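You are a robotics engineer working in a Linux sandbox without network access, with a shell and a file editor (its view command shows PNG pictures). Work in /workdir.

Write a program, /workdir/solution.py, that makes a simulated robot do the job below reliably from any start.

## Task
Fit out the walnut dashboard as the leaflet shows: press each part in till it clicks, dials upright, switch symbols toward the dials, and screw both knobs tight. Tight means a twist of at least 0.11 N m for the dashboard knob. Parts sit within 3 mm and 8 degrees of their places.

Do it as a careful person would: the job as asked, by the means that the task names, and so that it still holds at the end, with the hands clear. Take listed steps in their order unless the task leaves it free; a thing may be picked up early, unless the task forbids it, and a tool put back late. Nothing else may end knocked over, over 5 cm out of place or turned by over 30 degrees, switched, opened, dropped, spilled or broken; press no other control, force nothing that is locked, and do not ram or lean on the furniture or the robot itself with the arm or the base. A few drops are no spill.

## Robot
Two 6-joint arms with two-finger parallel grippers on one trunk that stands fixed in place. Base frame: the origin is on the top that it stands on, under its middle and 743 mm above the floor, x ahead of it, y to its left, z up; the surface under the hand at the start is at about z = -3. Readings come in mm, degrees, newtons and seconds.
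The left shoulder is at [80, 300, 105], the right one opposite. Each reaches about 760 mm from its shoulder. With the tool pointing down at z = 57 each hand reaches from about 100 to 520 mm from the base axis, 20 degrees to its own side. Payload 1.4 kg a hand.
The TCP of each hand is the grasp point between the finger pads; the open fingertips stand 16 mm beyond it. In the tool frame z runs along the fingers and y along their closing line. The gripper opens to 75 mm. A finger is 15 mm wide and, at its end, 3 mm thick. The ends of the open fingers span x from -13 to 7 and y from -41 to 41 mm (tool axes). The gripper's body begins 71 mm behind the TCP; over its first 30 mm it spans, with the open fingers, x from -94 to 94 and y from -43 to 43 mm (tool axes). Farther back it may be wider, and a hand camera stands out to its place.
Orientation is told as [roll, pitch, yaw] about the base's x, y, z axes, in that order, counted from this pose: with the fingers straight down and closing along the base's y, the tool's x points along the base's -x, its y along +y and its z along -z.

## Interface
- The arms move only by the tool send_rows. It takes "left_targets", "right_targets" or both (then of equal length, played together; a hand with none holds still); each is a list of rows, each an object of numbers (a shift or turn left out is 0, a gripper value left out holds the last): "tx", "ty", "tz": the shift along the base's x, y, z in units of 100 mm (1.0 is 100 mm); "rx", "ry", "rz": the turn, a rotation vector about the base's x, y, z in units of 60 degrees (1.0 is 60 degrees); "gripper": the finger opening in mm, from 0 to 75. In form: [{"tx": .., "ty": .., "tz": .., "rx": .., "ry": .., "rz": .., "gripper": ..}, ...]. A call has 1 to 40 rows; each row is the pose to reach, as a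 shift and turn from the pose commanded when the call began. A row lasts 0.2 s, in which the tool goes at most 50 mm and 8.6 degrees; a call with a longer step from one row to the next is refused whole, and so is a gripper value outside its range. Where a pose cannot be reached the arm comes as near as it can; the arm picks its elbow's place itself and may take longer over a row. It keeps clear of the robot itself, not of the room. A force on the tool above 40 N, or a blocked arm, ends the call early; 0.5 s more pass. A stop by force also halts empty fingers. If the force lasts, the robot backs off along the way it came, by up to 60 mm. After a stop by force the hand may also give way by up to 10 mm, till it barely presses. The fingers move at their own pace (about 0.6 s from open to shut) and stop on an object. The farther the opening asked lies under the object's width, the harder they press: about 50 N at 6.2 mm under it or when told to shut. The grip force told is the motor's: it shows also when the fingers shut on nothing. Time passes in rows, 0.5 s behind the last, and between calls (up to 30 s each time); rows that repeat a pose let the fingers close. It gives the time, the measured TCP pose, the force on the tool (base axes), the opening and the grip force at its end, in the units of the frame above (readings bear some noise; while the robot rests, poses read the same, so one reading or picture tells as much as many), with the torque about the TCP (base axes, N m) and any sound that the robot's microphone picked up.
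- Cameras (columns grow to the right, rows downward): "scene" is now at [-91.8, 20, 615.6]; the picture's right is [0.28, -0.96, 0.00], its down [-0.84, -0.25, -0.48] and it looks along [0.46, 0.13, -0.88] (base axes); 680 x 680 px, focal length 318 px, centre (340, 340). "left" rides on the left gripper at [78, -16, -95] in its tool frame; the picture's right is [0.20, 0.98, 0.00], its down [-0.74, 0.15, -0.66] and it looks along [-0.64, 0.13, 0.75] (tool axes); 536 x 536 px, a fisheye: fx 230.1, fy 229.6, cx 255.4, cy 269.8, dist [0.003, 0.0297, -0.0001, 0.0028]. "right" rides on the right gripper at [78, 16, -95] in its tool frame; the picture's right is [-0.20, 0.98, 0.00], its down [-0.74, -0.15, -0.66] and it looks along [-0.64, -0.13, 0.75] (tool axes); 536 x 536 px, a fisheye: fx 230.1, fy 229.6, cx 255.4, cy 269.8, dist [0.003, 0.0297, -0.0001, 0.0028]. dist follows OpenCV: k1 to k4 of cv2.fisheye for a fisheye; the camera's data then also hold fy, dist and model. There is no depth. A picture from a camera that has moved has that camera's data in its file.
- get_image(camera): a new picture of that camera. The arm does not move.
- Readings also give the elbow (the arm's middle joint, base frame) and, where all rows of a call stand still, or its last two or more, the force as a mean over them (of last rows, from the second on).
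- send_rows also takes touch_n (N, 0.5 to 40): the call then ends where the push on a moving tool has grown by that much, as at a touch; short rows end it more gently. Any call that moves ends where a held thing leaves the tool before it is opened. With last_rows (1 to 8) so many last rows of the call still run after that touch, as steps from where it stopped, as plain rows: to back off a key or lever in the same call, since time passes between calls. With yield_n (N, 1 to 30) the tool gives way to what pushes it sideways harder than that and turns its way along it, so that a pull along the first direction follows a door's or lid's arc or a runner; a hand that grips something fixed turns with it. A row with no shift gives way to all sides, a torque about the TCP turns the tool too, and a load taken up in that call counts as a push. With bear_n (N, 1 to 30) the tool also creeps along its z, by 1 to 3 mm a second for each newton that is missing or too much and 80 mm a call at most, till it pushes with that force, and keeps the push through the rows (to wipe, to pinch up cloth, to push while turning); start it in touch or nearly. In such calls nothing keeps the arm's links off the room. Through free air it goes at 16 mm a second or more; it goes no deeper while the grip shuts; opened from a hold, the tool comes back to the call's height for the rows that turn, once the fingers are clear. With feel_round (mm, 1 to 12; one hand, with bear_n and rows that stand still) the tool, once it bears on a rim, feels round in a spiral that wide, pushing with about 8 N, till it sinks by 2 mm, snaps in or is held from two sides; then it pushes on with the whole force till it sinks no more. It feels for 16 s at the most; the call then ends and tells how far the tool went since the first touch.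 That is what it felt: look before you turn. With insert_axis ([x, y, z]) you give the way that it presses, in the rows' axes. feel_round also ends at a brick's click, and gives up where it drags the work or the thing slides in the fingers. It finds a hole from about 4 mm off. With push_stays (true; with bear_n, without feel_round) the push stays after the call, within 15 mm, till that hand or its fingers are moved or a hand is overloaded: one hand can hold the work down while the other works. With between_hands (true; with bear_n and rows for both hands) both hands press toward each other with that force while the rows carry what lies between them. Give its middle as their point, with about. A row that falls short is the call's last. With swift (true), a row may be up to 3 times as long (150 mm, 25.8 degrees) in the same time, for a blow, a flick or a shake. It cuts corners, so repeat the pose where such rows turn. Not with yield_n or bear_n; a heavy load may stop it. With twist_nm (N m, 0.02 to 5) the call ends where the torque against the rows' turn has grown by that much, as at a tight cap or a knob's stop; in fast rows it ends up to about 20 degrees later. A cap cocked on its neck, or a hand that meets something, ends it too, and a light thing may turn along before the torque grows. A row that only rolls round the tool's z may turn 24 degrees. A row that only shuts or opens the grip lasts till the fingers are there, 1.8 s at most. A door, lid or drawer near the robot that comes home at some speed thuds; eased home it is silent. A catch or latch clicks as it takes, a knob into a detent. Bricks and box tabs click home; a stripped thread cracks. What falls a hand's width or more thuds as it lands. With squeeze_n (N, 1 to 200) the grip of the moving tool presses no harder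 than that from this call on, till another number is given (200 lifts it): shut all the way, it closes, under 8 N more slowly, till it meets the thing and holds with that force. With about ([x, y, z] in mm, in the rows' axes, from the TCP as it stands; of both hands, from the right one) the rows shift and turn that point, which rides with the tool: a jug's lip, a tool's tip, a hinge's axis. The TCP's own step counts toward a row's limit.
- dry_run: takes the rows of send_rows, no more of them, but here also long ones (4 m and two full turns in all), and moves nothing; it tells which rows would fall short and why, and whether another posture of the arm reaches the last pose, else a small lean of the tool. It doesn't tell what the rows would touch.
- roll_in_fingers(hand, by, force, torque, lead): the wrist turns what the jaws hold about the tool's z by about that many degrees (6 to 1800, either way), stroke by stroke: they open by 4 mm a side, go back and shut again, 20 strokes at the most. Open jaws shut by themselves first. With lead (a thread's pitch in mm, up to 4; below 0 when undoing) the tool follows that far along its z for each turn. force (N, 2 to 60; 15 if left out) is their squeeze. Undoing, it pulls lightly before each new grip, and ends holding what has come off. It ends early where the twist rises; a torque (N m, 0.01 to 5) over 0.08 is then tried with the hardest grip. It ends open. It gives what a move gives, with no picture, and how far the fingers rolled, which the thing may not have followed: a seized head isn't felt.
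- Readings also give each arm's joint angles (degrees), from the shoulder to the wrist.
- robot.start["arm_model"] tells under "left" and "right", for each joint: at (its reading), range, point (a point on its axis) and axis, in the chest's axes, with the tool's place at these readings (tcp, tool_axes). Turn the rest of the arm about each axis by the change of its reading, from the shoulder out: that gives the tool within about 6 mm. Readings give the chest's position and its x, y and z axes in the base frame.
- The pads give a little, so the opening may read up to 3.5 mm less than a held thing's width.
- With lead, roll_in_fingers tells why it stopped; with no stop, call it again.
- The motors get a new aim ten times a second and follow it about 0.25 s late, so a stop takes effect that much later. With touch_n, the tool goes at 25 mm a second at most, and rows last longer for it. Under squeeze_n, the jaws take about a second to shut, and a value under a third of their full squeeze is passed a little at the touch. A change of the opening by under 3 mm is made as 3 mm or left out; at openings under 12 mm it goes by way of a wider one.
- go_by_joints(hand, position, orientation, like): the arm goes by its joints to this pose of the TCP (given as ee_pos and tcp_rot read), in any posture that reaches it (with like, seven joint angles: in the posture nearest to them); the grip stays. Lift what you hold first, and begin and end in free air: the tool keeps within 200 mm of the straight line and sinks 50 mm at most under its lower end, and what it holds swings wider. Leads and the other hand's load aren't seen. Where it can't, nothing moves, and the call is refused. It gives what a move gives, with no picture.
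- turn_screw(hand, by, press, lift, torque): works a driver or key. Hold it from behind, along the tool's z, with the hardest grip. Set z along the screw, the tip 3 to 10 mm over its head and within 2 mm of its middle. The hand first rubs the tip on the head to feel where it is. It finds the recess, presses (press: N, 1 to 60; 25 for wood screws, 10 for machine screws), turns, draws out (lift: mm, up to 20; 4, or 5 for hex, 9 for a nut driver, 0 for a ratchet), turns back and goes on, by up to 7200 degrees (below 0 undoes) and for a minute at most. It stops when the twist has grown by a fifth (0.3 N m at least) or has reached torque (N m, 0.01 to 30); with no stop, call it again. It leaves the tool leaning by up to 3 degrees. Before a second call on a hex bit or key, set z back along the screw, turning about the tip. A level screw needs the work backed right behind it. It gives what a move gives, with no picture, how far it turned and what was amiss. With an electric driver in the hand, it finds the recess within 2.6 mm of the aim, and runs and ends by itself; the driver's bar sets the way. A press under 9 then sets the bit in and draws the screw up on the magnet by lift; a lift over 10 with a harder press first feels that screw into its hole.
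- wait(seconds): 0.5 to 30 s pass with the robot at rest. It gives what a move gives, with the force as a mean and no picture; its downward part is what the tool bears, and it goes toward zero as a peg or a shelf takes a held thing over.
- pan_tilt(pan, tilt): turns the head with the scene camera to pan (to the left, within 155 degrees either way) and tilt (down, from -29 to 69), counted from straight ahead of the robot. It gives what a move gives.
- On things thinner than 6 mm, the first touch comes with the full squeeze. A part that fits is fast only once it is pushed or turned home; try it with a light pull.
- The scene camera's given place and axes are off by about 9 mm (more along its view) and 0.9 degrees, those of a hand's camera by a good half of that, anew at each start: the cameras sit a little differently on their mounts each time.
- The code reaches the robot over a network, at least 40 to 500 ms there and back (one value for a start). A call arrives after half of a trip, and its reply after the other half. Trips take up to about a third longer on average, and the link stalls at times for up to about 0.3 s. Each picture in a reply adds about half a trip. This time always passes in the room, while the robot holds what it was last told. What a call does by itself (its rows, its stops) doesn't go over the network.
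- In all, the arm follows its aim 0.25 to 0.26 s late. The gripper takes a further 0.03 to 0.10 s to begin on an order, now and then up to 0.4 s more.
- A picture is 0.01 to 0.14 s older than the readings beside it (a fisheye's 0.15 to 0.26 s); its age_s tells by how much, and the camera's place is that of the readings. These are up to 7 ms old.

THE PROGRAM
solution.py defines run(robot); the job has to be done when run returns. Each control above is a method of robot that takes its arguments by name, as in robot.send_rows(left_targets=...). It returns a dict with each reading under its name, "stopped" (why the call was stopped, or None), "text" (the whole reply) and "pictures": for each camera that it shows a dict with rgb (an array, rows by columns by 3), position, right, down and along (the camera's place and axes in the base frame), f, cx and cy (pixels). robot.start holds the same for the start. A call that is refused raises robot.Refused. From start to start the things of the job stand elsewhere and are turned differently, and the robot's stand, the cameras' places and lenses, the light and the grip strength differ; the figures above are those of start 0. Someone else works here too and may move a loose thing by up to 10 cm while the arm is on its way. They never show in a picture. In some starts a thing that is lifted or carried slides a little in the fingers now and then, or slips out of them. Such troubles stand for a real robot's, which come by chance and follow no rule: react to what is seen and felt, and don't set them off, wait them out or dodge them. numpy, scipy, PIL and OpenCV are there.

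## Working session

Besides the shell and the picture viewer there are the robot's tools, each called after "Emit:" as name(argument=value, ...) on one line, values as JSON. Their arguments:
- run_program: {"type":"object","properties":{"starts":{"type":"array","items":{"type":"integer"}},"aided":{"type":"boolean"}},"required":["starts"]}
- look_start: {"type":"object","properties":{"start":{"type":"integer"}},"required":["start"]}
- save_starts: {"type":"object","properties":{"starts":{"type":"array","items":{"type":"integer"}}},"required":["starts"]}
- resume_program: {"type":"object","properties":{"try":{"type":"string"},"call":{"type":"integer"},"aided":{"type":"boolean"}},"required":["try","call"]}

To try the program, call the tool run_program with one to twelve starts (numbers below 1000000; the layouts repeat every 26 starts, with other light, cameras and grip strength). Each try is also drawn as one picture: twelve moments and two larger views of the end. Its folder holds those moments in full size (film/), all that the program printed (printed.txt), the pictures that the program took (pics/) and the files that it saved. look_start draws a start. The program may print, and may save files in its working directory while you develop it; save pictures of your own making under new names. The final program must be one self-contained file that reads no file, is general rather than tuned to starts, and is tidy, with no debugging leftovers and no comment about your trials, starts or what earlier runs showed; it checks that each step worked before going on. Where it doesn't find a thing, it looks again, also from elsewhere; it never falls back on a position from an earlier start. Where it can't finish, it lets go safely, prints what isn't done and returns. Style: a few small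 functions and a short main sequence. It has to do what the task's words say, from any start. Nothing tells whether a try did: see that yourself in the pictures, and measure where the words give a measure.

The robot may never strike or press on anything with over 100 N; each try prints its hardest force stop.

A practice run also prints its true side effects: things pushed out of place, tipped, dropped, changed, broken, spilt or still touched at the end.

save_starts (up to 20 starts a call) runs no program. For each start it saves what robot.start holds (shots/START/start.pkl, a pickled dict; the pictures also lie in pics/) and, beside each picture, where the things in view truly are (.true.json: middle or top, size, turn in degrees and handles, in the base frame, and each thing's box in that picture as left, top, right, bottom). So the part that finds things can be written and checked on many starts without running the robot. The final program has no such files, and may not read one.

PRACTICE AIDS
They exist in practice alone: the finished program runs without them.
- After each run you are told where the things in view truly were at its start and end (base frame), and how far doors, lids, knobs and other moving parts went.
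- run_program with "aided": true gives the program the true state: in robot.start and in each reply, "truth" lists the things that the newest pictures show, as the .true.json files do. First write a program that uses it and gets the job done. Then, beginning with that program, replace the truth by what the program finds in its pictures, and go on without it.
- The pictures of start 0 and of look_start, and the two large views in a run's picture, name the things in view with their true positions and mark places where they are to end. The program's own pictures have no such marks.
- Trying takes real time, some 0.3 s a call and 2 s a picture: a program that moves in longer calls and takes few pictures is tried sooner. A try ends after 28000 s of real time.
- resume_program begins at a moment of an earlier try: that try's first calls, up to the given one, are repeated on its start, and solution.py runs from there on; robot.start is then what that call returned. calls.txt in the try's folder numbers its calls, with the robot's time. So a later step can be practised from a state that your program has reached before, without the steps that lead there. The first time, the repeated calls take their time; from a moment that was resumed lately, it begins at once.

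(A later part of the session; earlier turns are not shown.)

```bash
cd /workdir/dev/src; cat 30_arm.py 40_view.py
```

```text
# ---------------------------------------------------------------- an arm

# The spread of what calibration finds: joint zeros, camera shift and turn, base shift and lean.
ERROR_SPREAD = np.r_[DEG * np.array([1, 0.7, 0.7, 2, 2, 2]), [6] * 3, [0.5 * DEG] * 3, [8, 8, 4], [1.2 * DEG] * 2]
SAG = DEG * np.array([0, 1.7, 0.3, 2.1, 2.6, 0]) / 1000  # per mm of the hand's lever
WRIST_PLAY, BASE_PLAY = DEG * np.array([0, 0, 0, 0.1, 0.14, 0]), 0.11 * DEG


class Setback(Exception):
    """A step did not work; the part has to be looked for and tried again."""


class Arm:
    def __init__(self, robot, name):
        self.robot, self.name = robot, name
        model, picture = robot.start["arm_model"][name], robot.start["pictures"][name]
        self.base = shift(*model["point"][0][:2], round(robot.start["chest position"][2]) + model["point"][1][2])
        self.side = np.sign(self.base[1, 3])
        self.errors = np.zeros(len(ERROR_SPREAD))
        self.held, self.hold = None, None
        self.clicks, self.q = 0, None
        self.note(robot.start)
        self.aim, self.aim_known = self.read_pose, False
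        self.lens, self.grey = Lens(picture), np.float32(150)
        self.mount = inv(self.read_pose) @ camera_pose(picture)
        self.rest = DEG * np.array([25 * self.side, -35, 110, 60, 0, 0])

    def note(self, reply):
        self.reply = reply
        roll, pitch, yaw = DEG * np.array(reply[self.name + "_tcp_rot"])
        self.read_pose = shift(*reply[self.name + "_ee_pos"]) @ turn(Z, yaw) @ turn(Y, pitch) @ turn(X, roll) @ DOWN
        self.width = reply[self.name + "_width"]
        self.force = np.array(reply[self.name + "_wrist_force"])
        self.follow(self.read_pose)

    def follow(self, read_pose):
        """Take the joint angles from a reading; the first link trails its motor by the gear's play."""
        q = solve(self.base, read_pose)
        if self.q is not None:
            q[0] = np.clip(self.q[0], q[0] - BASE_PLAY, q[0] + BASE_PLAY)
        self.q = q

    # The calibrated model.

    def sag(self, q):
        links = chain(self.base, q)
        weight = carry(links[5], [5, 0, 70])
        lever = np.stack([np.cross(weight - link[..., :3, 3], link[..., :3, axis])[..., 2]
                          for link, axis in zip(links, (Z, Y, Y, Y, X, Z))], -1)
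        return SAG * lever + WRIST_PLAY * np.tanh(lever / 8)

    def true_base(self):
        return self.base @ nudge(np.r_[self.errors[12:], 0])

    def true_mount(self):
        return shift(*self.errors[6:9]) @ self.mount @ nudge(np.r_[0, 0, 0, self.errors[9:12]])

    def links(self, q):
        return chain(self.true_base(), q + self.errors[:6] + self.sag(q))

    def tool(self):
        return self.links(self.q)[-1]

    def aimed(self):
        return self.links(solve(self.base, self.aim))[-1]

    def angles(self, pose):
        """The angles to command for a true tool pose."""
        q = solve(np.eye(4), inv(self.true_base()) @ pose) - self.errors[:6]
        return q - self.sag(q)

    def joints(self, pose, spare=2 * DEG):
        """The same, but NaN where the arm cannot take the pose."""
        q = self.angles(pose)
        fits = ((q > LOW + spare) & (q < HIGH - spare)).all(-1) & (q[..., 2] > STRETCHED + spare)
        return np.where(fits[..., None], q, np.nan)

    def balls(self, q, width, laden=True):
        """Centres and radii of balls that fill the hand, its load and the arm from the elbow on."""
        links = self.links(q)
        sets = [(links[6], hand_balls(width, self.side)),
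                (links[3], np.array([(-70, 0, WRIST, 42), (0, 0, 0, 45), (-45, 0, 25, 35)])),
                (links[2], np.array([(-25, 0, z, 48) for z in (0, 65, 130, 190)]))]
        if laden and self.held:
            sets.append((links[6] @ self.hold, self.held.shape.balls))
        return np.concatenate([carry(link, b[:, :3]) for link, b in sets], -2), np.concatenate([b[:, 3] for _, b in sets])

    def boxes(self, q=None):
        """Boxes round the shoulder, the upper arm, the forearm and the hand."""
        links = self.links(self.q if q is None else q)
        return [Box(self.true_base() @ shift(z=-30), (42, 42, 72), 42),
                Box(links[1] @ shift(z=UPPER_ARM / 2), (40, 45, UPPER_ARM / 2 + 30), 30),
                Box(links[2] @ shift(-25, 0, FOREARM / 2), (50, 50, FOREARM / 2 + 45), 30),
                Box(links[6] @ shift(0, 0, -110), (115, 60, 126), 30)]

    def self_gap(self, q):
        """The open hand's gap to what the robot keeps it from, or the wrist's to the zone over the shoulder where it loses its way."""
        links, hand = chain(self.base, q), hand_balls(OPEN, self.side)
        opposite = shift(y=-2 * self.base[1, 3]) @ self.base
        upper = Box(shift(z=UPPER_ARM / 2), (42, 42, UPPER_ARM / 2 + 45), 30)
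        guards = [Box(base @ shift(z=-92), (40, 110, 50), 15) for base in (self.base, opposite)] + [Box(opposite, (68, 68, 75), 50)]
        radii = np.minimum(hand[:, 3], 15)
        gaps = [(upper.distance(carry(inv(each[1]) @ each[6], hand[:, :3])) - radii).min(-1) + slack
                for each, slack in ((links, 0), (self.links(q), 4))]
        return np.min([*gaps, clearance(carry(links[6], hand[:, :3]), radii, guards), (inv(links[0]) @ links[4])[..., 0, 3] - 70], 0)

    # Moves.

    def call(self, control, **arguments):
        """Run one of the robot's controls. False if the hand is not aimed where rows told it to go."""
        try:
            reply = getattr(self.robot, control)(**arguments)
        except self.robot.Refused as refusal:
            raise Setback(f"{control} was refused: {refusal}") from refusal
        self.note(reply)
        self.clicks += "snap" in reply["text"] or "click" in reply["text"]
        if control != "send_rows" or reply["stopped"] or "out of reach" in reply["text"]:
            self.aim, self.aim_known = self.read_pose, False
            return False
        return True

    def send(self, poses, gripper=None, **options):
        """Command poses as rows, and a moment to come to rest. False if the call ended early."""
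        poses = [*poses, poses[-1], poses[-1]]
        for first in range(0, len(poses), 40):
            batch = np.array(poses[first:first + 40])
            steps = np.c_[(batch - self.aim)[:, :3, 3] / 100, rotvec(batch, self.aim) / (60 * DEG)]
            rows = [dict(zip(("tx", "ty", "tz", "rx", "ry", "rz"), step)) for step in steps.tolist()]
            if gripper is not None:
                rows[0]["gripper"] = float(np.clip(gripper, 0, OPEN))
            arrived = self.call("send_rows", **{self.name + "_targets": rows}, **options)
            if arrived:
                self.aim = batch[-1]
            if self.held and self.width < 6:
                raise Setback("it slipped out of the fingers")
            if not arrived:
                return False
        return True

    def resync(self):
        """In free air, make the commanded pose known again. The robot refuses this close to itself; then it has to wait."""
        aim = self.read_pose
        with contextlib.suppress(Setback):
            self.call("go_by_joints", hand=self.name, position=self.reply[self.name + "_ee_pos"],
                      orientation=self.reply[self.name + "_tcp_rot"])
            self.aim, self.aim_known = aim, True

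    def sweep(self, stations, gripper=None, pace=1.0):
        """Go through joint stations, easing in and out."""
        if not self.aim_known:
            self.resync()
        stations = np.vstack([solve(self.base, self.aim), *stations])
        q = np.concatenate([np.linspace(a, b, 200) for a, b in zip(stations, stations[1:])])
        poses = chain(self.base, q)[-1]
        effort = np.r_[0, np.cumsum(np.maximum(norm(np.diff(poses[:, :3, 3], axis=0), axis=1) / 42,
                                               norm(rotvec(poses[1:], poses[:-1]), axis=1) / (7.2 * DEG)))] / pace
        count = int(effort[-1]) + 3
        speed = np.minimum(np.minimum(np.arange(count) + 1, count - np.arange(count)), 3)
        marks = np.cumsum(speed) / speed.sum() * effort[-1]
        rows = chain(self.base, np.stack([np.interp(marks, effort, column) for column in q.T], -1))[-1]
        if not self.send(rows, gripper):
            raise Setback("the arm was stopped on its way")

    def line(self, pose, step=12.0, gripper=None, **options):
        """Aim the true tool straight to a pose, as far as the arm can follow."""
        start = self.aimed() @ shift(*PINCH)
        move, spin = carry(pose, PINCH) - start[:3, 3], start[:3, :3].T @ rotvec(pose, start)
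        count = int(max(norm(move) / step, norm(spin) / (5 * DEG))) + 1
        q = self.angles(np.array([shift(*move * t) @ start @ nudge(np.r_[0, 0, 0, spin * t]) @ shift(*-PINCH)
                                  for t in np.arange(1, count + 1) / count]))
        return self.send(chain(self.base, np.clip(q, LOW, HIGH))[-1], gripper, **options)

    def glide(self, x=0.0, y=0.0, z=0.0, **options):
        return self.line(shift(x, y, z) @ self.aimed(), **options)

    def approach(self, pose, point, within, tries=6):
        """Go to a near pose and work off the joints' friction till a point of the tool is there, within (aside, high)."""
        self.line(pose @ inv(self.tool()) @ self.aimed(), 8)
        for attempt in range(tries + 1):
            tool = self.tool()
            miss, twist = carry(pose, point) - carry(tool, point), rotvec(pose, tool)
            off = np.array([norm(miss[:2]), abs(miss[2])]) > within
            if attempt == tries or norm(miss) > 20 or not (off.any() or norm(twist) > 1 * DEG):
                return miss
            pivot = shift(*carry(self.aimed(), point))
            self.line(pivot @ nudge(np.r_[miss * [0.8, 0.8, 0.55], 0.7 * twist]) @ inv(pivot) @ self.aimed())

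    def lower(self, pose, point, lag):
        """Let the tool down to a pose, or till it lags that far behind its aim. Gives the height that is left."""
        slack = (carry(self.tool(), point) - carry(self.aimed(), point))[2]
        for _ in range(30):
            miss = carry(pose, point) - carry(self.tool(), point)
            behind = (carry(self.tool(), point) - carry(self.aimed(), point))[2] - slack
            if miss[2] > -1 or behind > lag or not self.glide(*miss[:2] / 2, max(miss[2], -3)):
                break
        if behind > lag:
            self.glide(z=behind)
        return -miss[2]

    def grip(self, opening, **options):
        self.send([self.aim], opening, **options)


# ---------------------------------------------------------------- pictures

SIGHT = 480.0  # how far off a small part can still be made out


def camera_pose(picture):
    pose = shift(*picture["position"])
    pose[:3, :3] = Rotation.from_matrix(np.c_[picture["right"], picture["down"], picture["along"]]).as_matrix()
    return pose


def sample(image, pixels, how=cv2.INTER_LINEAR):
    """The image's values at an array of (column, row) places."""
    flat = np.asarray(pixels, np.float32).reshape(-1, 2)
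    table = np.pad(flat, ((0, 1024 - len(flat) % 1024), (0, 0))).reshape(-1, 1024, 2)
    values = cv2.remap(image, table, None, how).reshape((-1,) + image.shape[2:])
    return values[:len(flat)].reshape(np.shape(pixels)[:-1] + image.shape[2:])


def plane(xs, ys):
    return np.stack(np.broadcast_arrays(xs[None], ys[:, None], 0.0), -1)


def peak(values):
    """The place (between samples) and the height of the maximum along the last axis."""
    i = np.argmax(values[..., 1:-1], -1) + 1
    a, b, c = (np.take_along_axis(values, i[..., None] + k, -1)[..., 0] for k in (-1, 0, 1))
    return i + np.clip(0.5 * (a - c) / np.minimum(a - 2 * b + c, -1e-9), -1, 1), b


class Lens:
    def __init__(self, picture):
        self.focal = np.array([picture["f"], picture["fy"]])
        self.centre = np.array([picture["cx"], picture["cy"]])
        self.bend = np.r_[picture["dist"][::-1], 1]
        self.shape = picture["rgb"].shape[:2]

    def project(self, points):
        off = np.hypot(points[..., 0], points[..., 1]) + 1e-9
        angle = np.arctan2(off, points[..., 2])
        scale = angle * np.polyval(self.bend, angle ** 2) / off
        return points[..., :2] * scale[..., None] * self.focal + self.centre


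def open_field(lens, hands):
    """The pixels that grippers leave free; each is given as its pose before the camera and its opening."""
    free = cv2.circle(np.zeros(lens.shape, np.uint8), lens.centre.round().astype(int).tolist(), 268, 1, -1)
    for pose, width in hands:
        for piece in finger_pieces(width):
            cv2.fillConvexPoly(free, cv2.convexHull(lens.project(carry(pose, piece)).round().astype(np.int32)), 0)
    free[int(lens.project(carry(hands[0][0], [(-90, 0, -62), (7, 0, -62)]))[:, 1].min()):] = 0
    return cv2.erode(free, np.ones((7, 7), np.uint8), borderValue=0)


class View:
    """A picture from a hand's camera, with the camera's pose and what stands in its way."""

    def __init__(self, arm, rgb, screens, hands):
        self.arm, self.rgb, self.screens, self.q = arm, rgb, screens, arm.q
        self.place()
        self.field = open_field(arm.lens, [(inv(self.camera) @ hand.tool(), hand.width) for hand in hands])

    def place(self, correction=np.eye(4)):
        self.tool = correction @ self.arm.links(self.q)[-1]
        self.camera = self.tool @ self.arm.true_mount()

    def colours(self, pixels):
        """In units of the table's grey."""
        return sample(self.rgb, pixels) / self.arm.grey

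    def project(self, points):
        return self.arm.lens.project(carry(inv(self.camera), points))

    def covers(self, spots):
        return self.shows(spots) & (norm(spots - self.camera[:3, 3], axis=1) < SIGHT)

    def shows(self, points, boxes=()):
        seen = sample(self.field, self.project(points), cv2.INTER_NEAREST) > 0
        for box in [*self.screens, *boxes]:
            seen &= ~box.blocks(self.camera[:3, 3], points)
        return seen


# ---------------------------------------------------------------- calibration marks

def find_labels(view, panel, half):
    """Where the view shows grey name plates on the wood, in the panel's frame."""
    redness = view.rgb[..., 0].astype(np.float32) - view.rgb[..., 2]

    def look(image, points):
        return sample(image, view.project(carry(panel, points)), cv2.INTER_CUBIC)

    area = plane(np.arange(-half[0], half[0]), np.arange(-half[1], half[1]))
    plate = np.pad(np.zeros((7, 29), np.float32), ((3, 3), (6, 6)), constant_values=1)
    likeness = cv2.matchTemplate(look(redness, area), plate, cv2.TM_CCOEFF_NORMED)
    found = []
    for row, column in np.argwhere((likeness > 0.65) & (likeness == ndimage.maximum_filter(likeness, (11, 31)))):
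        centre = area[row + 6, column + 20]
        patch = look(redness, centre + plane(np.arange(-80, 81) / 4, np.arange(-30, 31) / 4))
        ends = []
        for profile in (patch[22:39].mean(0), patch[:, 36:125].mean(1)):
            slope, middle = ndimage.gaussian_filter1d(profile, 3, order=1), len(profile) // 2
            ends.append([peak(-slope[middle::-1]), peak(slope[middle:])])
        reach, contrast = np.moveaxis(ends, -1, 0)
        rim = centre + grid([-17.5, 0, 17.5], [-5.5, 5.5], [0])
        if ((abs(reach.sum(1) / 4 / LABEL_SIZE - 1) < [0.2, 0.35]).all() and contrast.min() > 0.6
                and look(view.rgb, rim).max() < 240 and look(redness, rim).min() > 12):
            found.append(centre + np.r_[(reach[:, 1] - reach[:, 0]) / 8, 0])
    return np.reshape(found, (-1, 3))


def name_labels(points):
    """For found plates, the index of each in LABELS (or -1), from their pattern alone."""
    seen, known = points @ [1, 1j, 0], LABELS @ [1, 1j, 0]
    i, j, k, m = np.indices((len(seen), len(seen), len(known), len(known))).reshape(4, -1)
    scale = (known[k] - known[m]) / (seen[i] - seen[j] + 1e-9)
    keep = (abs(scale - 1) < 0.3) & (k < m)
    if keep.any():
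        misses = abs((scale[keep, None] * (seen - seen[i[keep], None]) + known[k[keep], None])[..., None] - known)
        best = misses[np.maximum(0, 1 - (misses.min(2) / 8) ** 2).sum(1).argmax()]
        if (best.min(1) < 8).sum() >= 8:
            return np.where(best.min(1) < 8, best.argmin(1), -1)
    return np.full(len(seen), -1)
```

```bash
cd /workdir/dev/src; cat 60_cell.py
```

```text
# ---------------------------------------------------------------- the workplace

class Cell:
    """The two arms and what is known of the things around them."""

    def __init__(self, robot):
        self.robot = robot
        self.arms = [Arm(robot, "left"), Arm(robot, "right")]
        self.random = np.random.default_rng(0)
        self.panel = shift(320, 0, PANEL_HEIGHT - 4) @ turn(Z, -90 * DEG)  # where the search for it begins
        self.leaflet = None
        self.sightings = {arm: [] for arm in self.arms}
        self.parts = []

    @property
    def table(self):
        return self.panel[2, 3] - PANEL_HEIGHT

    def ground(self, point):
        """The place under a point, on the panel or on the table."""
        over_panel = (abs(carry(inv(self.panel), point)[:2]) < PANEL_HALF).all()
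        return np.r_[point[:2], self.table + PANEL_HEIGHT * over_panel]

    def bench(self, step):
        """A grid over the table round the dashboard."""
        return carry(self.panel @ shift(z=-PANEL_HEIGHT), plane(*(np.arange(-half, half + 1, step) for half in BENCH_HALF)))

    def screens(self):
        """The big things, which hide what is behind them; wide bounds till they are found."""
        if self.leaflet is None:
            return [Box(shift(320, 0, 40), (140, 480, 55)), Box(shift(700, 0, 140), (190, 480, 140))]
        sheet = self.leaflet @ turn(X, -LEAFLET_LEAN) @ shift(0, 4, LEAFLET_LENGTH / 2)
        return [Box(self.panel @ shift(z=-PANEL_HEIGHT / 2), (*PANEL_HALF, PANEL_HEIGHT / 2 - 0.5)),
                Box(self.panel @ shift(z=6 - PANEL_HEIGHT), (PANEL_HALF[0] + 12, PANEL_HALF[1] + 3, 6)),
                Box(sheet, (LEAFLET_HALF, 4, LEAFLET_LENGTH / 2))]

    def fixtures(self):
        """What stands on the table for good: the dashboard, the leaflet, the shoulders and the head's post."""
        boxes = self.screens() + [arm.boxes()[0] for arm in self.arms]
        boxes += [Box(shift(z=self.table + 20), (60, 60, 20), 60), Box(turn(Y, -12 * DEG) @ shift(z=300), (40, 40, 300), 30)]
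        if self.leaflet is not None:
            boxes += [Box(self.leaflet @ shift(0, 92, 6), (LEAFLET_HALF + 4, 100, 6)),
                      Box(self.leaflet @ shift(0, 130, 50), (LEAFLET_HALF, 65, 50))]
            boxes += [Box(self.panel @ shift(*stud, 0), (9, 9, STUD_HEIGHT), 9) for stud in STUDS]
        return boxes

    def feet(self):
        return [Box(shift(*arm.true_base()[:2, 3], self.table), (45, 112, 3)) for arm in self.arms]

    def placed(self):
        return [part for part in self.parts if part.pose is not None and all(part is not arm.held for arm in self.arms)]

    def other(self, arm):
        return self.arms[arm is self.arms[0]]

    def part_boxes(self, without=None):
        return [part.box() for part in self.placed() if part is not without]

    def obstacles(self, arm, without=None, now=False):
        """All that the arm has to keep clear of, but the table; now, or once an idle other arm is at rest."""
        other, boxes = self.other(arm), self.fixtures() + self.feet() + self.part_boxes(without)
        return boxes + other.boxes(other.q if now or other.held else other.rest)[1:]

    def gaps(self, arm, q, boxes, width, at_work=False):
        """The arm's room: to the boxes, to the table and to itself.

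        On the move only a third of its height counts, as loose things may have been shifted under it.
        At work its load is left out, and a margin is kept that shrinks toward the fingertips.
        """
        centres, radii = arm.balls(q, width, not at_work)
        radii = radii + at_work * np.clip(radii / 3, 1.5, 4)
        height = (centres[..., 2] - radii).min(-1) - self.table
        return np.stack([clearance(centres, radii, boxes), height / (1 if at_work else 3), arm.self_gap(q)], -1)

    def route(self, arm, goal, width):
        """Joint stations of a short clear way to the goal, or None."""
        boxes = self.obstacles(arm, now=True)
        ends = np.array([arm.q, goal])
        end_gaps, end_places = self.gaps(arm, ends, boxes, width), arm.balls(ends, width)[0]

        def clear(a, b, step=0):
            """From tight ends the room has to grow along the way; less steeply, the longer the search has lasted."""
            q = np.linspace(a, b, int(abs(b - a).max() / (2 * DEG)) + 3)
            away = norm(arm.balls(q, width)[0][:, None] - end_places, axis=-1).max(-1, keepdims=True)
            return (self.gaps(arm, q, boxes, width) > np.minimum(20, (end_gaps - 2 + away / (10 + step / 40)).min(1))).all()

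        if clear(*ends):
            return [goal]
        trees = [[[end]] for end in ends]
        lowest = np.maximum(LOW + 4 * DEG, [-9, -9, STRETCHED + 4 * DEG, -9, -9, -9])
        for step in range(2000):
            own, opposite = trees[step % 2], trees[1 - step % 2]
            path = own[int(len(own) * self.random.uniform() ** 2)]
            stray = self.random.normal([0, -0.4, -0.3, 0.3, 0, 0], 0.5) * self.random.uniform(0, min(0.1 + step / 100, 0.8))
            via = np.clip(path[-1] + stray + self.random.uniform(0, 0.4) ** 2 * (opposite[0][0] - path[-1]), lowest, HIGH - 4 * DEG)
            if clear(path[-1], via, step):
                own.append([*path, via])
                nearest = min(opposite, key=lambda path: norm(path[-1] - via))
                if clear(via, nearest[-1], step):
                    way = own[-1] + nearest[::-1]
                    return way[-2::-1] if step % 2 else way[1:]
        return None

    def travel(self, arm, goal, gripper=None):
        """Take the arm to joint angles by a clear way, an idle other arm out of it."""
        other = self.other(arm)
        if goal is not arm.rest and not other.held and abs(other.q - other.rest).max() > 5 * DEG:
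            self.travel(other, other.rest)
        stations = np.isfinite(goal).all() and self.route(arm, goal, arm.width if gripper is None else gripper)
        if not stations:
            raise Setback("no clear way")
        arm.sweep(stations, gripper)

    def snap(self, arm):
        picture = self.robot.get_image(camera=arm.name)["pictures"][arm.name]
        arm.follow(camera_pose(picture) @ inv(arm.mount))
        other = self.other(arm)
        links = arm.boxes()[:2] + other.boxes()[:3 if other.held else 4]
        return View(arm, picture["rgb"], links + (self.screens() if self.leaflet is not None else []),
                    [arm, other] if other.held else [arm])

    def viewpoints(self, arm, target, distances, least_pitch=110 * DEG, count=6000):
        """Clear postures that show the target, with the camera's offset from it in each."""
        q = self.random.uniform(LOW, HIGH, (count, 6))
        q[:, 0] = np.arctan2(*(target - arm.base[:3, 3])[1::-1]) + self.random.uniform(-0.6, 0.6, count)
        q[:, 1:4] = self.random.uniform(least_pitch, 215 * DEG, (count, 1)) / 3
        cameras = chain(arm.base, q)[-1] @ arm.true_mount()
        sight = self.random.uniform([-0.4, -0.65, 1], [0.4, -0.25, 1], (count, 3))
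        sight *= (self.random.uniform(*distances, count) / norm(sight, axis=1))[:, None]
        offsets = -np.einsum("nij,nj->ni", cameras[:, :3, :3], sight)
        cameras[:, :3, 3] = target + offsets
        q = arm.joints(cameras @ inv(arm.true_mount()), 4 * DEG)
        keep = np.isfinite(q[:, 0]) & (offsets[:, 2] > 0.4 * norm(offsets, axis=1))
        for box in self.screens() if self.leaflet is not None else []:
            keep &= ~box.blocks(target + [0, 0, 2], target + offsets)
        keep[keep] = self.gaps(arm, q[keep], self.obstacles(arm), OPEN).min(1) > 20
        return q[keep], offsets[keep]

    def look_from(self, arm, postures, costs):
        """A picture from the cheapest of the postures that can be got to."""
        for i in np.argsort(costs)[:3]:
            try:
                self.travel(arm, postures[i], OPEN)
            except Setback:
                continue
            return self.snap(arm)
        return None

    def look_at(self, target, distances, earlier):
        """A picture of a place from above, unlike the earlier views, by the arm that gets the better one."""
        options = []
        for arm in self.arms:
            q, offsets = self.viewpoints(arm, target, distances)
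            if len(q):
                far = norm(offsets, axis=1)
                costs = far / distances[0] - 3 * offsets[:, 2] / far + 0.15 * abs(q - arm.q).max(1)
                costs += sum(2 * np.exp(-norm(target + offsets - view.camera[:3, 3], axis=1) / 70) for view in earlier)
                options.append((arm, q, costs + norm(target - arm.base[:3, 3]) / 500))
        return self.look_from(*min(options, key=lambda option: option[2].min())) if options else None


# ---------------------------------------------------------------- calibration

def named_labels(cell, view, known):
    """The name plates in a view and their pixels. known: the panel's place is good to some millimetres."""
    points = find_labels(view, cell.panel, (260, 120) if known else (520, 220))
    misses = norm(points[:, None] - LABELS, axis=-1)
    names = np.where(misses.min(1) < 8, misses.argmin(1), -1) if known else name_labels(points)
    return LABELS[names[names >= 0]], view.project(carry(cell.panel, points[names >= 0]))


def sight_labels(cell, view, known):
    plates, pixels = named_labels(cell, view, known)
    if len(plates) >= 3:
        cell.sightings[view.arm].append((view.q + view.arm.sag(view.q), plates, pixels))
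    return len(plates) >= 3


def adjust(cell):
    """Fit the panel's pose and both arms' errors to all plates seen so far."""
    def misfit(values):
        cell.panel = shift(*values[:3]) @ turn(Z, values[3] * DEG)
        misses = [0.5 * values[4:], [(values[2] - PANEL_HEIGHT + 4) / 10]]
        for arm, errors in zip(cell.arms, values[4:].reshape(2, -1)):
            arm.errors = errors * ERROR_SPREAD
            if cell.sightings[arm]:
                q, plates, pixels = zip(*cell.sightings[arm])
                panels = inv(chain(arm.true_base(), q + arm.errors[:6])[-1] @ arm.true_mount()) @ cell.panel
                misses.append(arm.lens.project(np.vstack(list(map(carry, panels, plates)))) - np.vstack(pixels))
        return np.concatenate([np.ravel(miss) for miss in misses])

    start = np.r_[cell.panel[:3, 3], np.arctan2(*cell.panel[1::-1, 0]) / DEG,
                  np.ravel([arm.errors / ERROR_SPREAD for arm in cell.arms])]
    return misfit(optimize.least_squares(misfit, start, loss="soft_l1", max_nfev=60).x)


def calibrate(cell, arm, count=14):
    """Look at the panel from unlike postures and learn the arm's errors from it."""
    views = []
    while len(cell.sightings[arm]) < count:
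        if len(views) > 3 * count:
            raise Setback("the dashboard was not found")
        done = len(cell.sightings[arm])
        nearest = np.clip(carry(inv(cell.panel), arm.base[:3, 3])[0], -70, 70)
        target = carry(cell.panel, [nearest + cell.random.uniform(-60, 60), -25, 0])
        q, offsets = cell.viewpoints(arm, target, (200, 260) if done < 2 else (130, 270))
        steep = offsets[:, 2] / norm(offsets, axis=1)
        novelty = np.min([norm((q - view.q) * [2, 2, 2, 1.5, 1.5, 0.7], axis=1) for view in views] or [0 * steep], 0)
        view = cell.look_from(arm, q, 0.15 * abs(q - arm.q).max(1) - novelty - (30 if done < 2 else 2) * steep)
        views.append(view or cell.snap(arm))
        if view and sight_labels(cell, view, done >= 4):
            adjust(cell)


def overlooks(cell, arm, spots):
    """Postures that look down from high up, their camera places, and which spots each would show."""
    q = cell.random.uniform(LOW + 4 * DEG, HIGH - 4 * DEG, (60000, 6))
    cameras = arm.links(q)[-1] @ arm.true_mount()
    keep = ((abs(cameras[:, 2, 3] - 360) < 70) & (cameras[:, 2, :3] @ [0, -0.34, 0.94] < -0.87)
            & (q[:, 2] > STRETCHED + 4 * DEG) & (abs(q[:, 0]) < 95 * DEG) & (q[:, 1] > -45 * DEG))
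    keep[keep] = cell.gaps(arm, q[keep], cell.obstacles(arm), OPEN).min(1) > 40
    q, cameras = q[keep][:500], cameras[keep][:500]
    field, screens = open_field(arm.lens, [(inv(arm.true_mount()), OPEN)]), cell.screens() + arm.boxes()[:1]
    covers = sample(field, arm.lens.project(carry(inv(cameras), spots)), cv2.INTER_NEAREST) > 0
    for seen, eye in zip(covers, cameras[:, :3, 3]):
        seen &= (norm(spots - eye, axis=1) < SIGHT) & ~np.any([box.blocks(eye, spots) for box in screens], 0)
    return q, cameras[:, :3, 3], covers & (spots[:, 1] * arm.side > -60)


def peer(cell, spots):
    """Close pictures that show these spots, one by one from the dashboard outward."""
    spots = spots[np.argsort(cell.screens()[0].distance(spots))]
    for _ in range(12):
        view = len(spots) and cell.look_at(spots[0], (170, 320), [])
        spots = spots[norm(spots - spots[:1], axis=1) > 45]
        if view:
            spots = spots[~view.covers(spots)]
            yield view


def survey(cell):
    """Pictures from high up of all the table within reach, and the spots that they show less than twice."""
    spots = cell.bench(20).reshape(-1, 3) + [0, 0, 3]
    reach = np.min([norm((spots - arm.base[:3, 3])[:, :2], axis=1) for arm in cell.arms], 0)
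    spots = spots[(reach < 650) & (np.min([box.distance(spots) for box in cell.fixtures() + cell.feet()], 0) > 15)]
    need, views = np.full(len(spots), 2), []
    for arm in cell.arms[::-1]:
        q, eyes, covers = overlooks(cell, arm, spots)
        for _ in range(12):
            gain = covers @ np.maximum(need, 0) ** 2
            view = gain.max(initial=0) > 54 and cell.look_from(arm, q, -gain / (6 + abs(q - arm.q).max(1)))
            if view:
                views.append(view)
                sight_labels(cell, view, True)
                need = need - view.covers(spots)
                covers[norm(eyes - view.camera[:3, 3], axis=1) < 100] = False
        greys = [sample(view.rgb, view.project(spots[view.shows(spots)])) for view in views if view.arm is arm]
        arm.grey = np.median(np.vstack(greys), 0).astype(np.float32) if greys else arm.grey
    adjust(cell)
    for view in views:
        view.place()
    return views, spots[need > 0]
```

```bash
cd /workdir/dev/src; cat 70_planning.py; cat 90_main.py
```

```text
# ---------------------------------------------------------------- choosing grasps

GRIP_HEIGHT = {DIAL: 4.5, VENT: 4.5, LAMP: 5.5, SWITCH: 3.5, LIGHTER: 7.0, KNOB: 17.0}
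FIT_LEAN = {DIAL: 41, VENT: 41, LAMP: 61, SWITCH: 25, LIGHTER: 25, KNOB: 25}  # degrees, of the hand over a hole
STANDOFF, PLAY = 35.0, 16.0  # how far off the hand stops first; how much wider than the part it opens
HOVER, DIP = 5.0, 10.0  # a part's height over its hole before it goes in; how deep it must go to stay
SHOVE = 48.0  # how far a part is pushed out of a corner at a time
SLACK, AWKWARD = 20.0, 6.5  # how far short of room poses are still rated in a corner; the cost where no margin is left

# A part's next move. grasp: the tool's pose in the part's frame; widths: what the grip may then read;
# goal: the part's pose to be, or None for any free spot.
Move = collections.namedtuple("Move", "arm grasp opening widths goal home")


def regular_move(arm, grasp, width, goal, home):
    return Move(arm, grasp, min(width + PLAY, OPEN), (width - 4, width + 2), goal, home)


def grasps_of(shape):
    """The ways to hold a shape: tool poses in its frame, widths, and whether it can be fitted from them."""
    spin, pitch = DEG * grid(range(0, 360, 90 if shape.oblong else 15), range(-180, 180, 4)).T
    pinch = DOWN @ shift(*-PINCH)
    by_head = shift(z=GRIP_HEIGHT[shape]) @ turn(Z, spin) @ turn(Y, pitch) @ pinch
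    by_stem = shift(z=shape.bottom + 6 - GRIP_HEIGHT[shape]) @ by_head
    by_ends = shift(*shape.middle) @ turn(Z, pitch) @ turn(X, spin) @ pinch
    low, endwise = abs(pitch) > 120 * DEG, abs(np.sin(spin)) > 0.999
    longer = 2 * (shape.oblong or 0) * abs(np.cos(spin))
    widths = np.r_[2 * shape.half[0] + longer[~low], 2 * shape.r[2] + longer[low], [2 * shape.half[2]] * endwise.sum()]
    fitting = np.zeros(len(widths), bool)
    fitting[:(~low).sum()] = abs(pitch[~low]) < FIT_LEAN[shape] * DEG
    return np.concatenate([by_head[~low], by_stem[low], by_ends[endwise]]), widths, fitting


def backed_off(tools, distance=STANDOFF):
    """Where the hand stands before it closes in on a part, and after it has let go."""
    way = np.array([0, 0, 0.5]) - 0.5 * tools[..., :3, 2]
    return shift(*np.moveaxis(distance * way, -1, 0)) @ tools


def entry(shape):
    """How far over its seat a part first meets its hole or stud."""
    return STUD_HEIGHT if shape is KNOB else -shape.bottom


def hand_costs(cell, arm, part, tools, openings, usable=True, slack=0.0):
    """How awkward each tool pose is for the arm, with the fingers that far open; infinite where it won't do.

    With slack, that much of the margins may be used up.
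    """
    costs = np.full(tools.shape[:-2], np.inf)
    usable = usable & (tools[..., 2, 2] < -0.3) & (abs(tools[..., 2, 1]) < 0.3 + slack)
    tools, openings = tools[usable], np.broadcast_to(np.minimum(np.round(openings), OPEN), costs.shape)[usable]
    q, q_off = arm.joints(tools), arm.joints(backed_off(tools))
    gaps, boxes = np.where(np.isfinite(q[:, 0] + q_off[:, 0]), np.inf, -slack), cell.obstacles(arm, part)
    for opening, angles in itertools.product(np.unique(openings), (q, q_off)):
        left = (gaps > -slack) & (openings == opening)
        room = cell.gaps(arm, angles[left], boxes, opening, at_work=True)
        gaps[left] = np.minimum(gaps[left], room.min(1) - slack * (room[:, 1] < 0))
    limit = np.c_[q - LOW, HIGH - q, (q[:, 2] - STRETCHED) / 4].min(1) / DEG
    again = sum(2 * np.exp(-norm((tools - tool) * [1.5, 1.5, 1.5, 0.01], axis=(1, 2))) for tool in part.mishaps)
    posture = 1 + tools[:, 2, 2] + 3 * abs(tools[:, 2, 1]) + 0.1 * abs(q[:, 5]) + 0.1 * abs(q[:, 2] - 100 * DEG)
    costs[usable] = np.where(gaps > -slack, posture + np.exp(-gaps / 3) + 2 / limit + again, np.inf)
    return costs


def free_spots(cell, part, rests, count):
    """Random resting poses of the part on bare table."""
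    spots = cell.bench(15)[5:-5, 5:-5].reshape(-1, 3)
    room = np.min([box.distance(spots) for box in cell.obstacles(cell.arms[0], part)], 0)
    reach = np.array([norm((spots - arm.base[:3, 3])[:, :2], axis=1) for arm in cell.arms])
    liking = (room > part.shape.half[1] + 14) * (abs(reach.min(0) - 335) < 165) * (1 + 5 * (reach.max(0) < 560))
    spots = cell.random.choice(spots, count, p=liking / liking.sum())
    return shift(*spots.T) @ turn(Z, cell.random.uniform(-np.pi, np.pi, count)) @ cell.random.choice(rests, count)


def cheapest(cell, arms, rate, low, high):
    """By ever narrower random search: the least cost that rate(arm, values) gives, with its arm and its other results."""
    results = []
    for arm in 3 * arms:
        values = cell.random.uniform(low, high, (4000, len(low)))
        for spread in 0.1 / 1.25 ** np.arange(12):
            costs, *others = rate(arm, *values.T)
            best = np.argsort(costs)[:np.clip(np.isfinite(costs).sum(), 1, 10)]
            results.append((costs[best[0]], arm, *(each[best[0]] for each in others)))
            values = np.clip(cell.random.normal(values[np.resize(best, 300)], spread * np.subtract(high, low)), low, high)
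    return min(results, key=lambda result: result[0])


def slanted(spin, pitch, roll):
    return turn(Z, spin * DEG) @ turn(Y, pitch * DEG) @ turn(X, roll * DEG) @ DOWN


def plan_pinch(cell, part, pose):
    """The cost and the move to pinch a part anyhow, so as to bring it to open table."""
    centre, outline = carry(pose, part.shape.middle), carry(pose, part.shape.edges[::7])

    def rate(arm, x, y, z, spin, pitch, roll):
        tools = shift(*centre) @ turn(Z, spin * DEG) @ shift(x, y, z) @ slanted(0, pitch, roll) @ shift(*-PINCH)
        openings = 4 * np.ceil(abs(carry(inv(tools), outline)[..., 1]).max(1) / 2 + 1.2)
        costs = hand_costs(cell, arm, part, tools, openings, openings < OPEN, SLACK)
        return costs + openings / 20 + (abs(x) + abs(y) / 2 + z) / 8, tools, openings

    highest = outline[:, 2].max() - centre[2] - 4.5
    cost, arm, tool, opening = cheapest(cell, cell.arms, rate, (-7, -20, 0, -200, -66, -25), (7, 20, highest, 200, 66, 25))
    return cost, Move(arm, inv(pose) @ tool, opening, (8, OPEN), None, False)


def plan_pusher(cell, arm, part):
    """The cost and the move to take a part so that its stem stands out beyond the fingertips."""
    grasps, widths, _ = grasps_of(part.shape)
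    costs = hand_costs(cell, arm, part, part.pose @ grasps, widths + PLAY)
    costs += widths / 10 - carry(inv(grasps), [0, 0, part.shape.bottom]) @ [-0.08, 0, 0.25]
    best = costs.argmin()
    return costs[best], regular_move(arm, grasps[best], widths[best], part.pose, False)


def plan_shove(cell, arm, part, heading):
    """The cost, the tool poses and the outcome of shoving a part with the held one, at that angle to the panel."""
    frame = shift(*cell.ground(part.centre()) - cell.panel[:3, 3]) @ cell.panel @ turn(Z, heading * DEG)
    goal, boxes = shift(*SHOVE * frame[:3, 0]) @ part.pose, cell.obstacles(arm, part)
    if clearance(carry(goal, part.shape.edges), np.zeros(1), boxes) < -2:
        return np.inf, None, None
    shape = arm.held.shape
    stem, tip = carry(arm.hold, shape.edges[shape.edges[:, 2] < shape.middle[2]][::11]), carry(arm.hold, [0, 0, shape.bottom])
    outline = carry(inv(frame) @ part.pose, part.shape.edges)
    behind, highest = outline[:, 0].min() - shape.r[2], max(outline[:, 2].max() - 12, 5)

    def rate(_, run_up, y, z, *angles):
        share = np.array([[0], [0.5], [1]])
        tools = (frame @ shift(behind + share * SHOVE + (share - 1) * run_up, y)
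                 @ slanted(*(angles[i] + share * angles[i + 3] for i in range(3))) @ shift(*-tip))
        tools[..., 2, 3] += frame[2, 3] + z - carry(tools, stem)[..., 2].min(-1)
        free = np.minimum(clearance(carry(tools, stem), np.zeros(1), boxes), part.box().distance(carry(tools[0], stem)).min(1)) > 2
        return hand_costs(cell, arm, part, tools, arm.width, free, SLACK).max(0) + abs(y) / 5, tools.swapaxes(0, 1)

    cost, _, tools = cheapest(cell, [arm], rate, (2, -6, 4, -200, -55, -40, -25, -20, -20), (20, 6, highest, 200, 55, 40, 25, 20, 20))
    return (cost + min(plan_pinch(cell, part, goal)[0], 50) / 2 if cost < AWKWARD else np.inf), tools, goal


def plan(cell, part):
    """The part's next move, straight home or by way of the table; None if the fingers cannot get round it."""
    grasps, widths, fitting = grasps_of(part.shape)
    keyed = part.shape in (DIAL, SWITCH)
    homes = cell.panel @ shift(*part.place) @ turn(Z, np.arange(0, 1 if keyed else 360, 15) * DEG)

    def costs(poses, usable=True):
        return np.array([hand_costs(cell, arm, part, poses[:, None] @ grasps, widths + PLAY, usable) for arm in cell.arms])

    take, fit = costs(part.pose[None]), costs(shift(z=entry(part.shape) - DIP) @ homes, fitting)
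    fit += np.maximum(0, 6 * grasps[:, 2, 0] - 0.5)  # leaning this way, the part's head hides its stem from the camera
    if part.shape is KNOB:  # the hand needs room for its strokes
        fit = ndimage.maximum_filter1d(fit, 5, 1, mode="wrap")
        fit += np.isinf(ndimage.maximum_filter1d(fit, 9, 1, mode="wrap")) / 2
    if not np.isfinite(fit.min()):
        raise Setback("no way to fit it")
    unread = np.inf if keyed and part.pose[2, 2] < 0.9 else 0  # its face is read once it stands
    goals, total = homes, take + fit + unread
    if total.min() > 4:
        rests = [rest for rest in part.shape.rests if rest[2, 2] > (0.9 if part.pose[2, 2] > 0.9 else -0.5)]
        spots = free_spots(cell, part, rests, 200)
        put, onward = costs(spots), fit
        for _ in range(3):
            remaining = (put + onward.min(1, keepdims=True)).min((0, 2))
            onward = np.concatenate([fit, put + 2.5 + remaining[:, None]], 1)
        goals, total = np.concatenate([homes, spots]), np.concatenate([total, take + onward[:, len(homes):]], 1)
    if total.min() > 14:
        cost, move = plan_pinch(cell, part, part.pose)
        trace("pinch", part, cost, move.arm.name)
        return move if cost < AWKWARD + len(part.mishaps) else None
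    arm, goal, best = np.unravel_index(total.argmin(), total.shape)
    trace("plan", part, cell.arms[arm].name, total.min(), widths[best], lean(part.pose @ grasps[best]), lean(goals[goal] @ grasps[best]), goals[goal])
    return regular_move(cell.arms[arm], grasps[best], widths[best], goals[goal], goal < len(homes))


# ---------------------------------------------------------------- the job

def prepare(cell):
    """Lift the hands, find the dashboard and learn the arms' errors."""
    for arm in cell.arms:
        arm.resync()
        arm.line(shift(z=135 - arm.tool()[2, 3]) @ arm.tool())
    for arm in cell.arms:
        calibrate(cell, arm)
    cell.leaflet = cell.panel @ shift(0, 203, -PANEL_HEIGHT)


def advance(cell, part):
    """Bring the part one step nearer home: into its seat, or to where the hand can take it anew."""
    if part.presses_left:
        return press(cell, part)
    if part.pose is None:
        search_table(cell, part)
    if part.pose is None:
        raise Setback("it was not found")
    inspect(cell, part)
    move = plan(cell, part)
    if move is None:
        return shove(cell, part)
    pick(cell, part, move)
    if move.goal is None:
        return set_aside(cell, move.arm)
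    if not move.home:
        return put_down(cell, move.arm, move.goal)
    seat = insert(cell, move.arm, move.goal)
    return screw(cell, move.arm, seat) if part.shape is KNOB else sink(cell, move.arm)


def empty_hands(cell):
    for arm in cell.arms:
        if arm.held and arm.width < 6:
            arm.held.pose, arm.held = arm.tool() @ arm.hold, None
        elif arm.held:
            set_aside(cell, arm)


def park(cell):
    """Put down what is still held and take both hands clear."""
    for arm in 3 * cell.arms:
        with contextlib.suppress(Setback):
            empty_hands(cell)
            if abs(arm.q - arm.rest).max() > 5 * DEG:
                cell.travel(arm, arm.rest)


def fit(cell, part):
    setbacks = 0
    trace("====", part, cell=cell)
    for _ in range(20):
        try:
            empty_hands(cell)
            advance(cell, part)
        except Setback as setback:
            print(f"{part.name}: {setback}")
            trace("SETBACK", part, setback)
            part.mishaps += [arm.tool() for arm in cell.arms]
            setbacks += 1
        if part.done or setbacks == 8:
            return


def run(robot):
    cell = Cell(robot)
    parts = [Part(*job) for job in JOBS]
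    cell.parts = parts + [Part(BLOCK, "wooden")]
    try:
        prepare(cell)
        for part in parts:
            fit(cell, part)
    except Setback as setback:
        print(f"Stopped: {setback}")
    finally:
        park(cell)
        left = [part.name for part in parts if not part.done]
        print("Not done: " + ", ".join(left) if left else "The dashboard is fitted out.")
```

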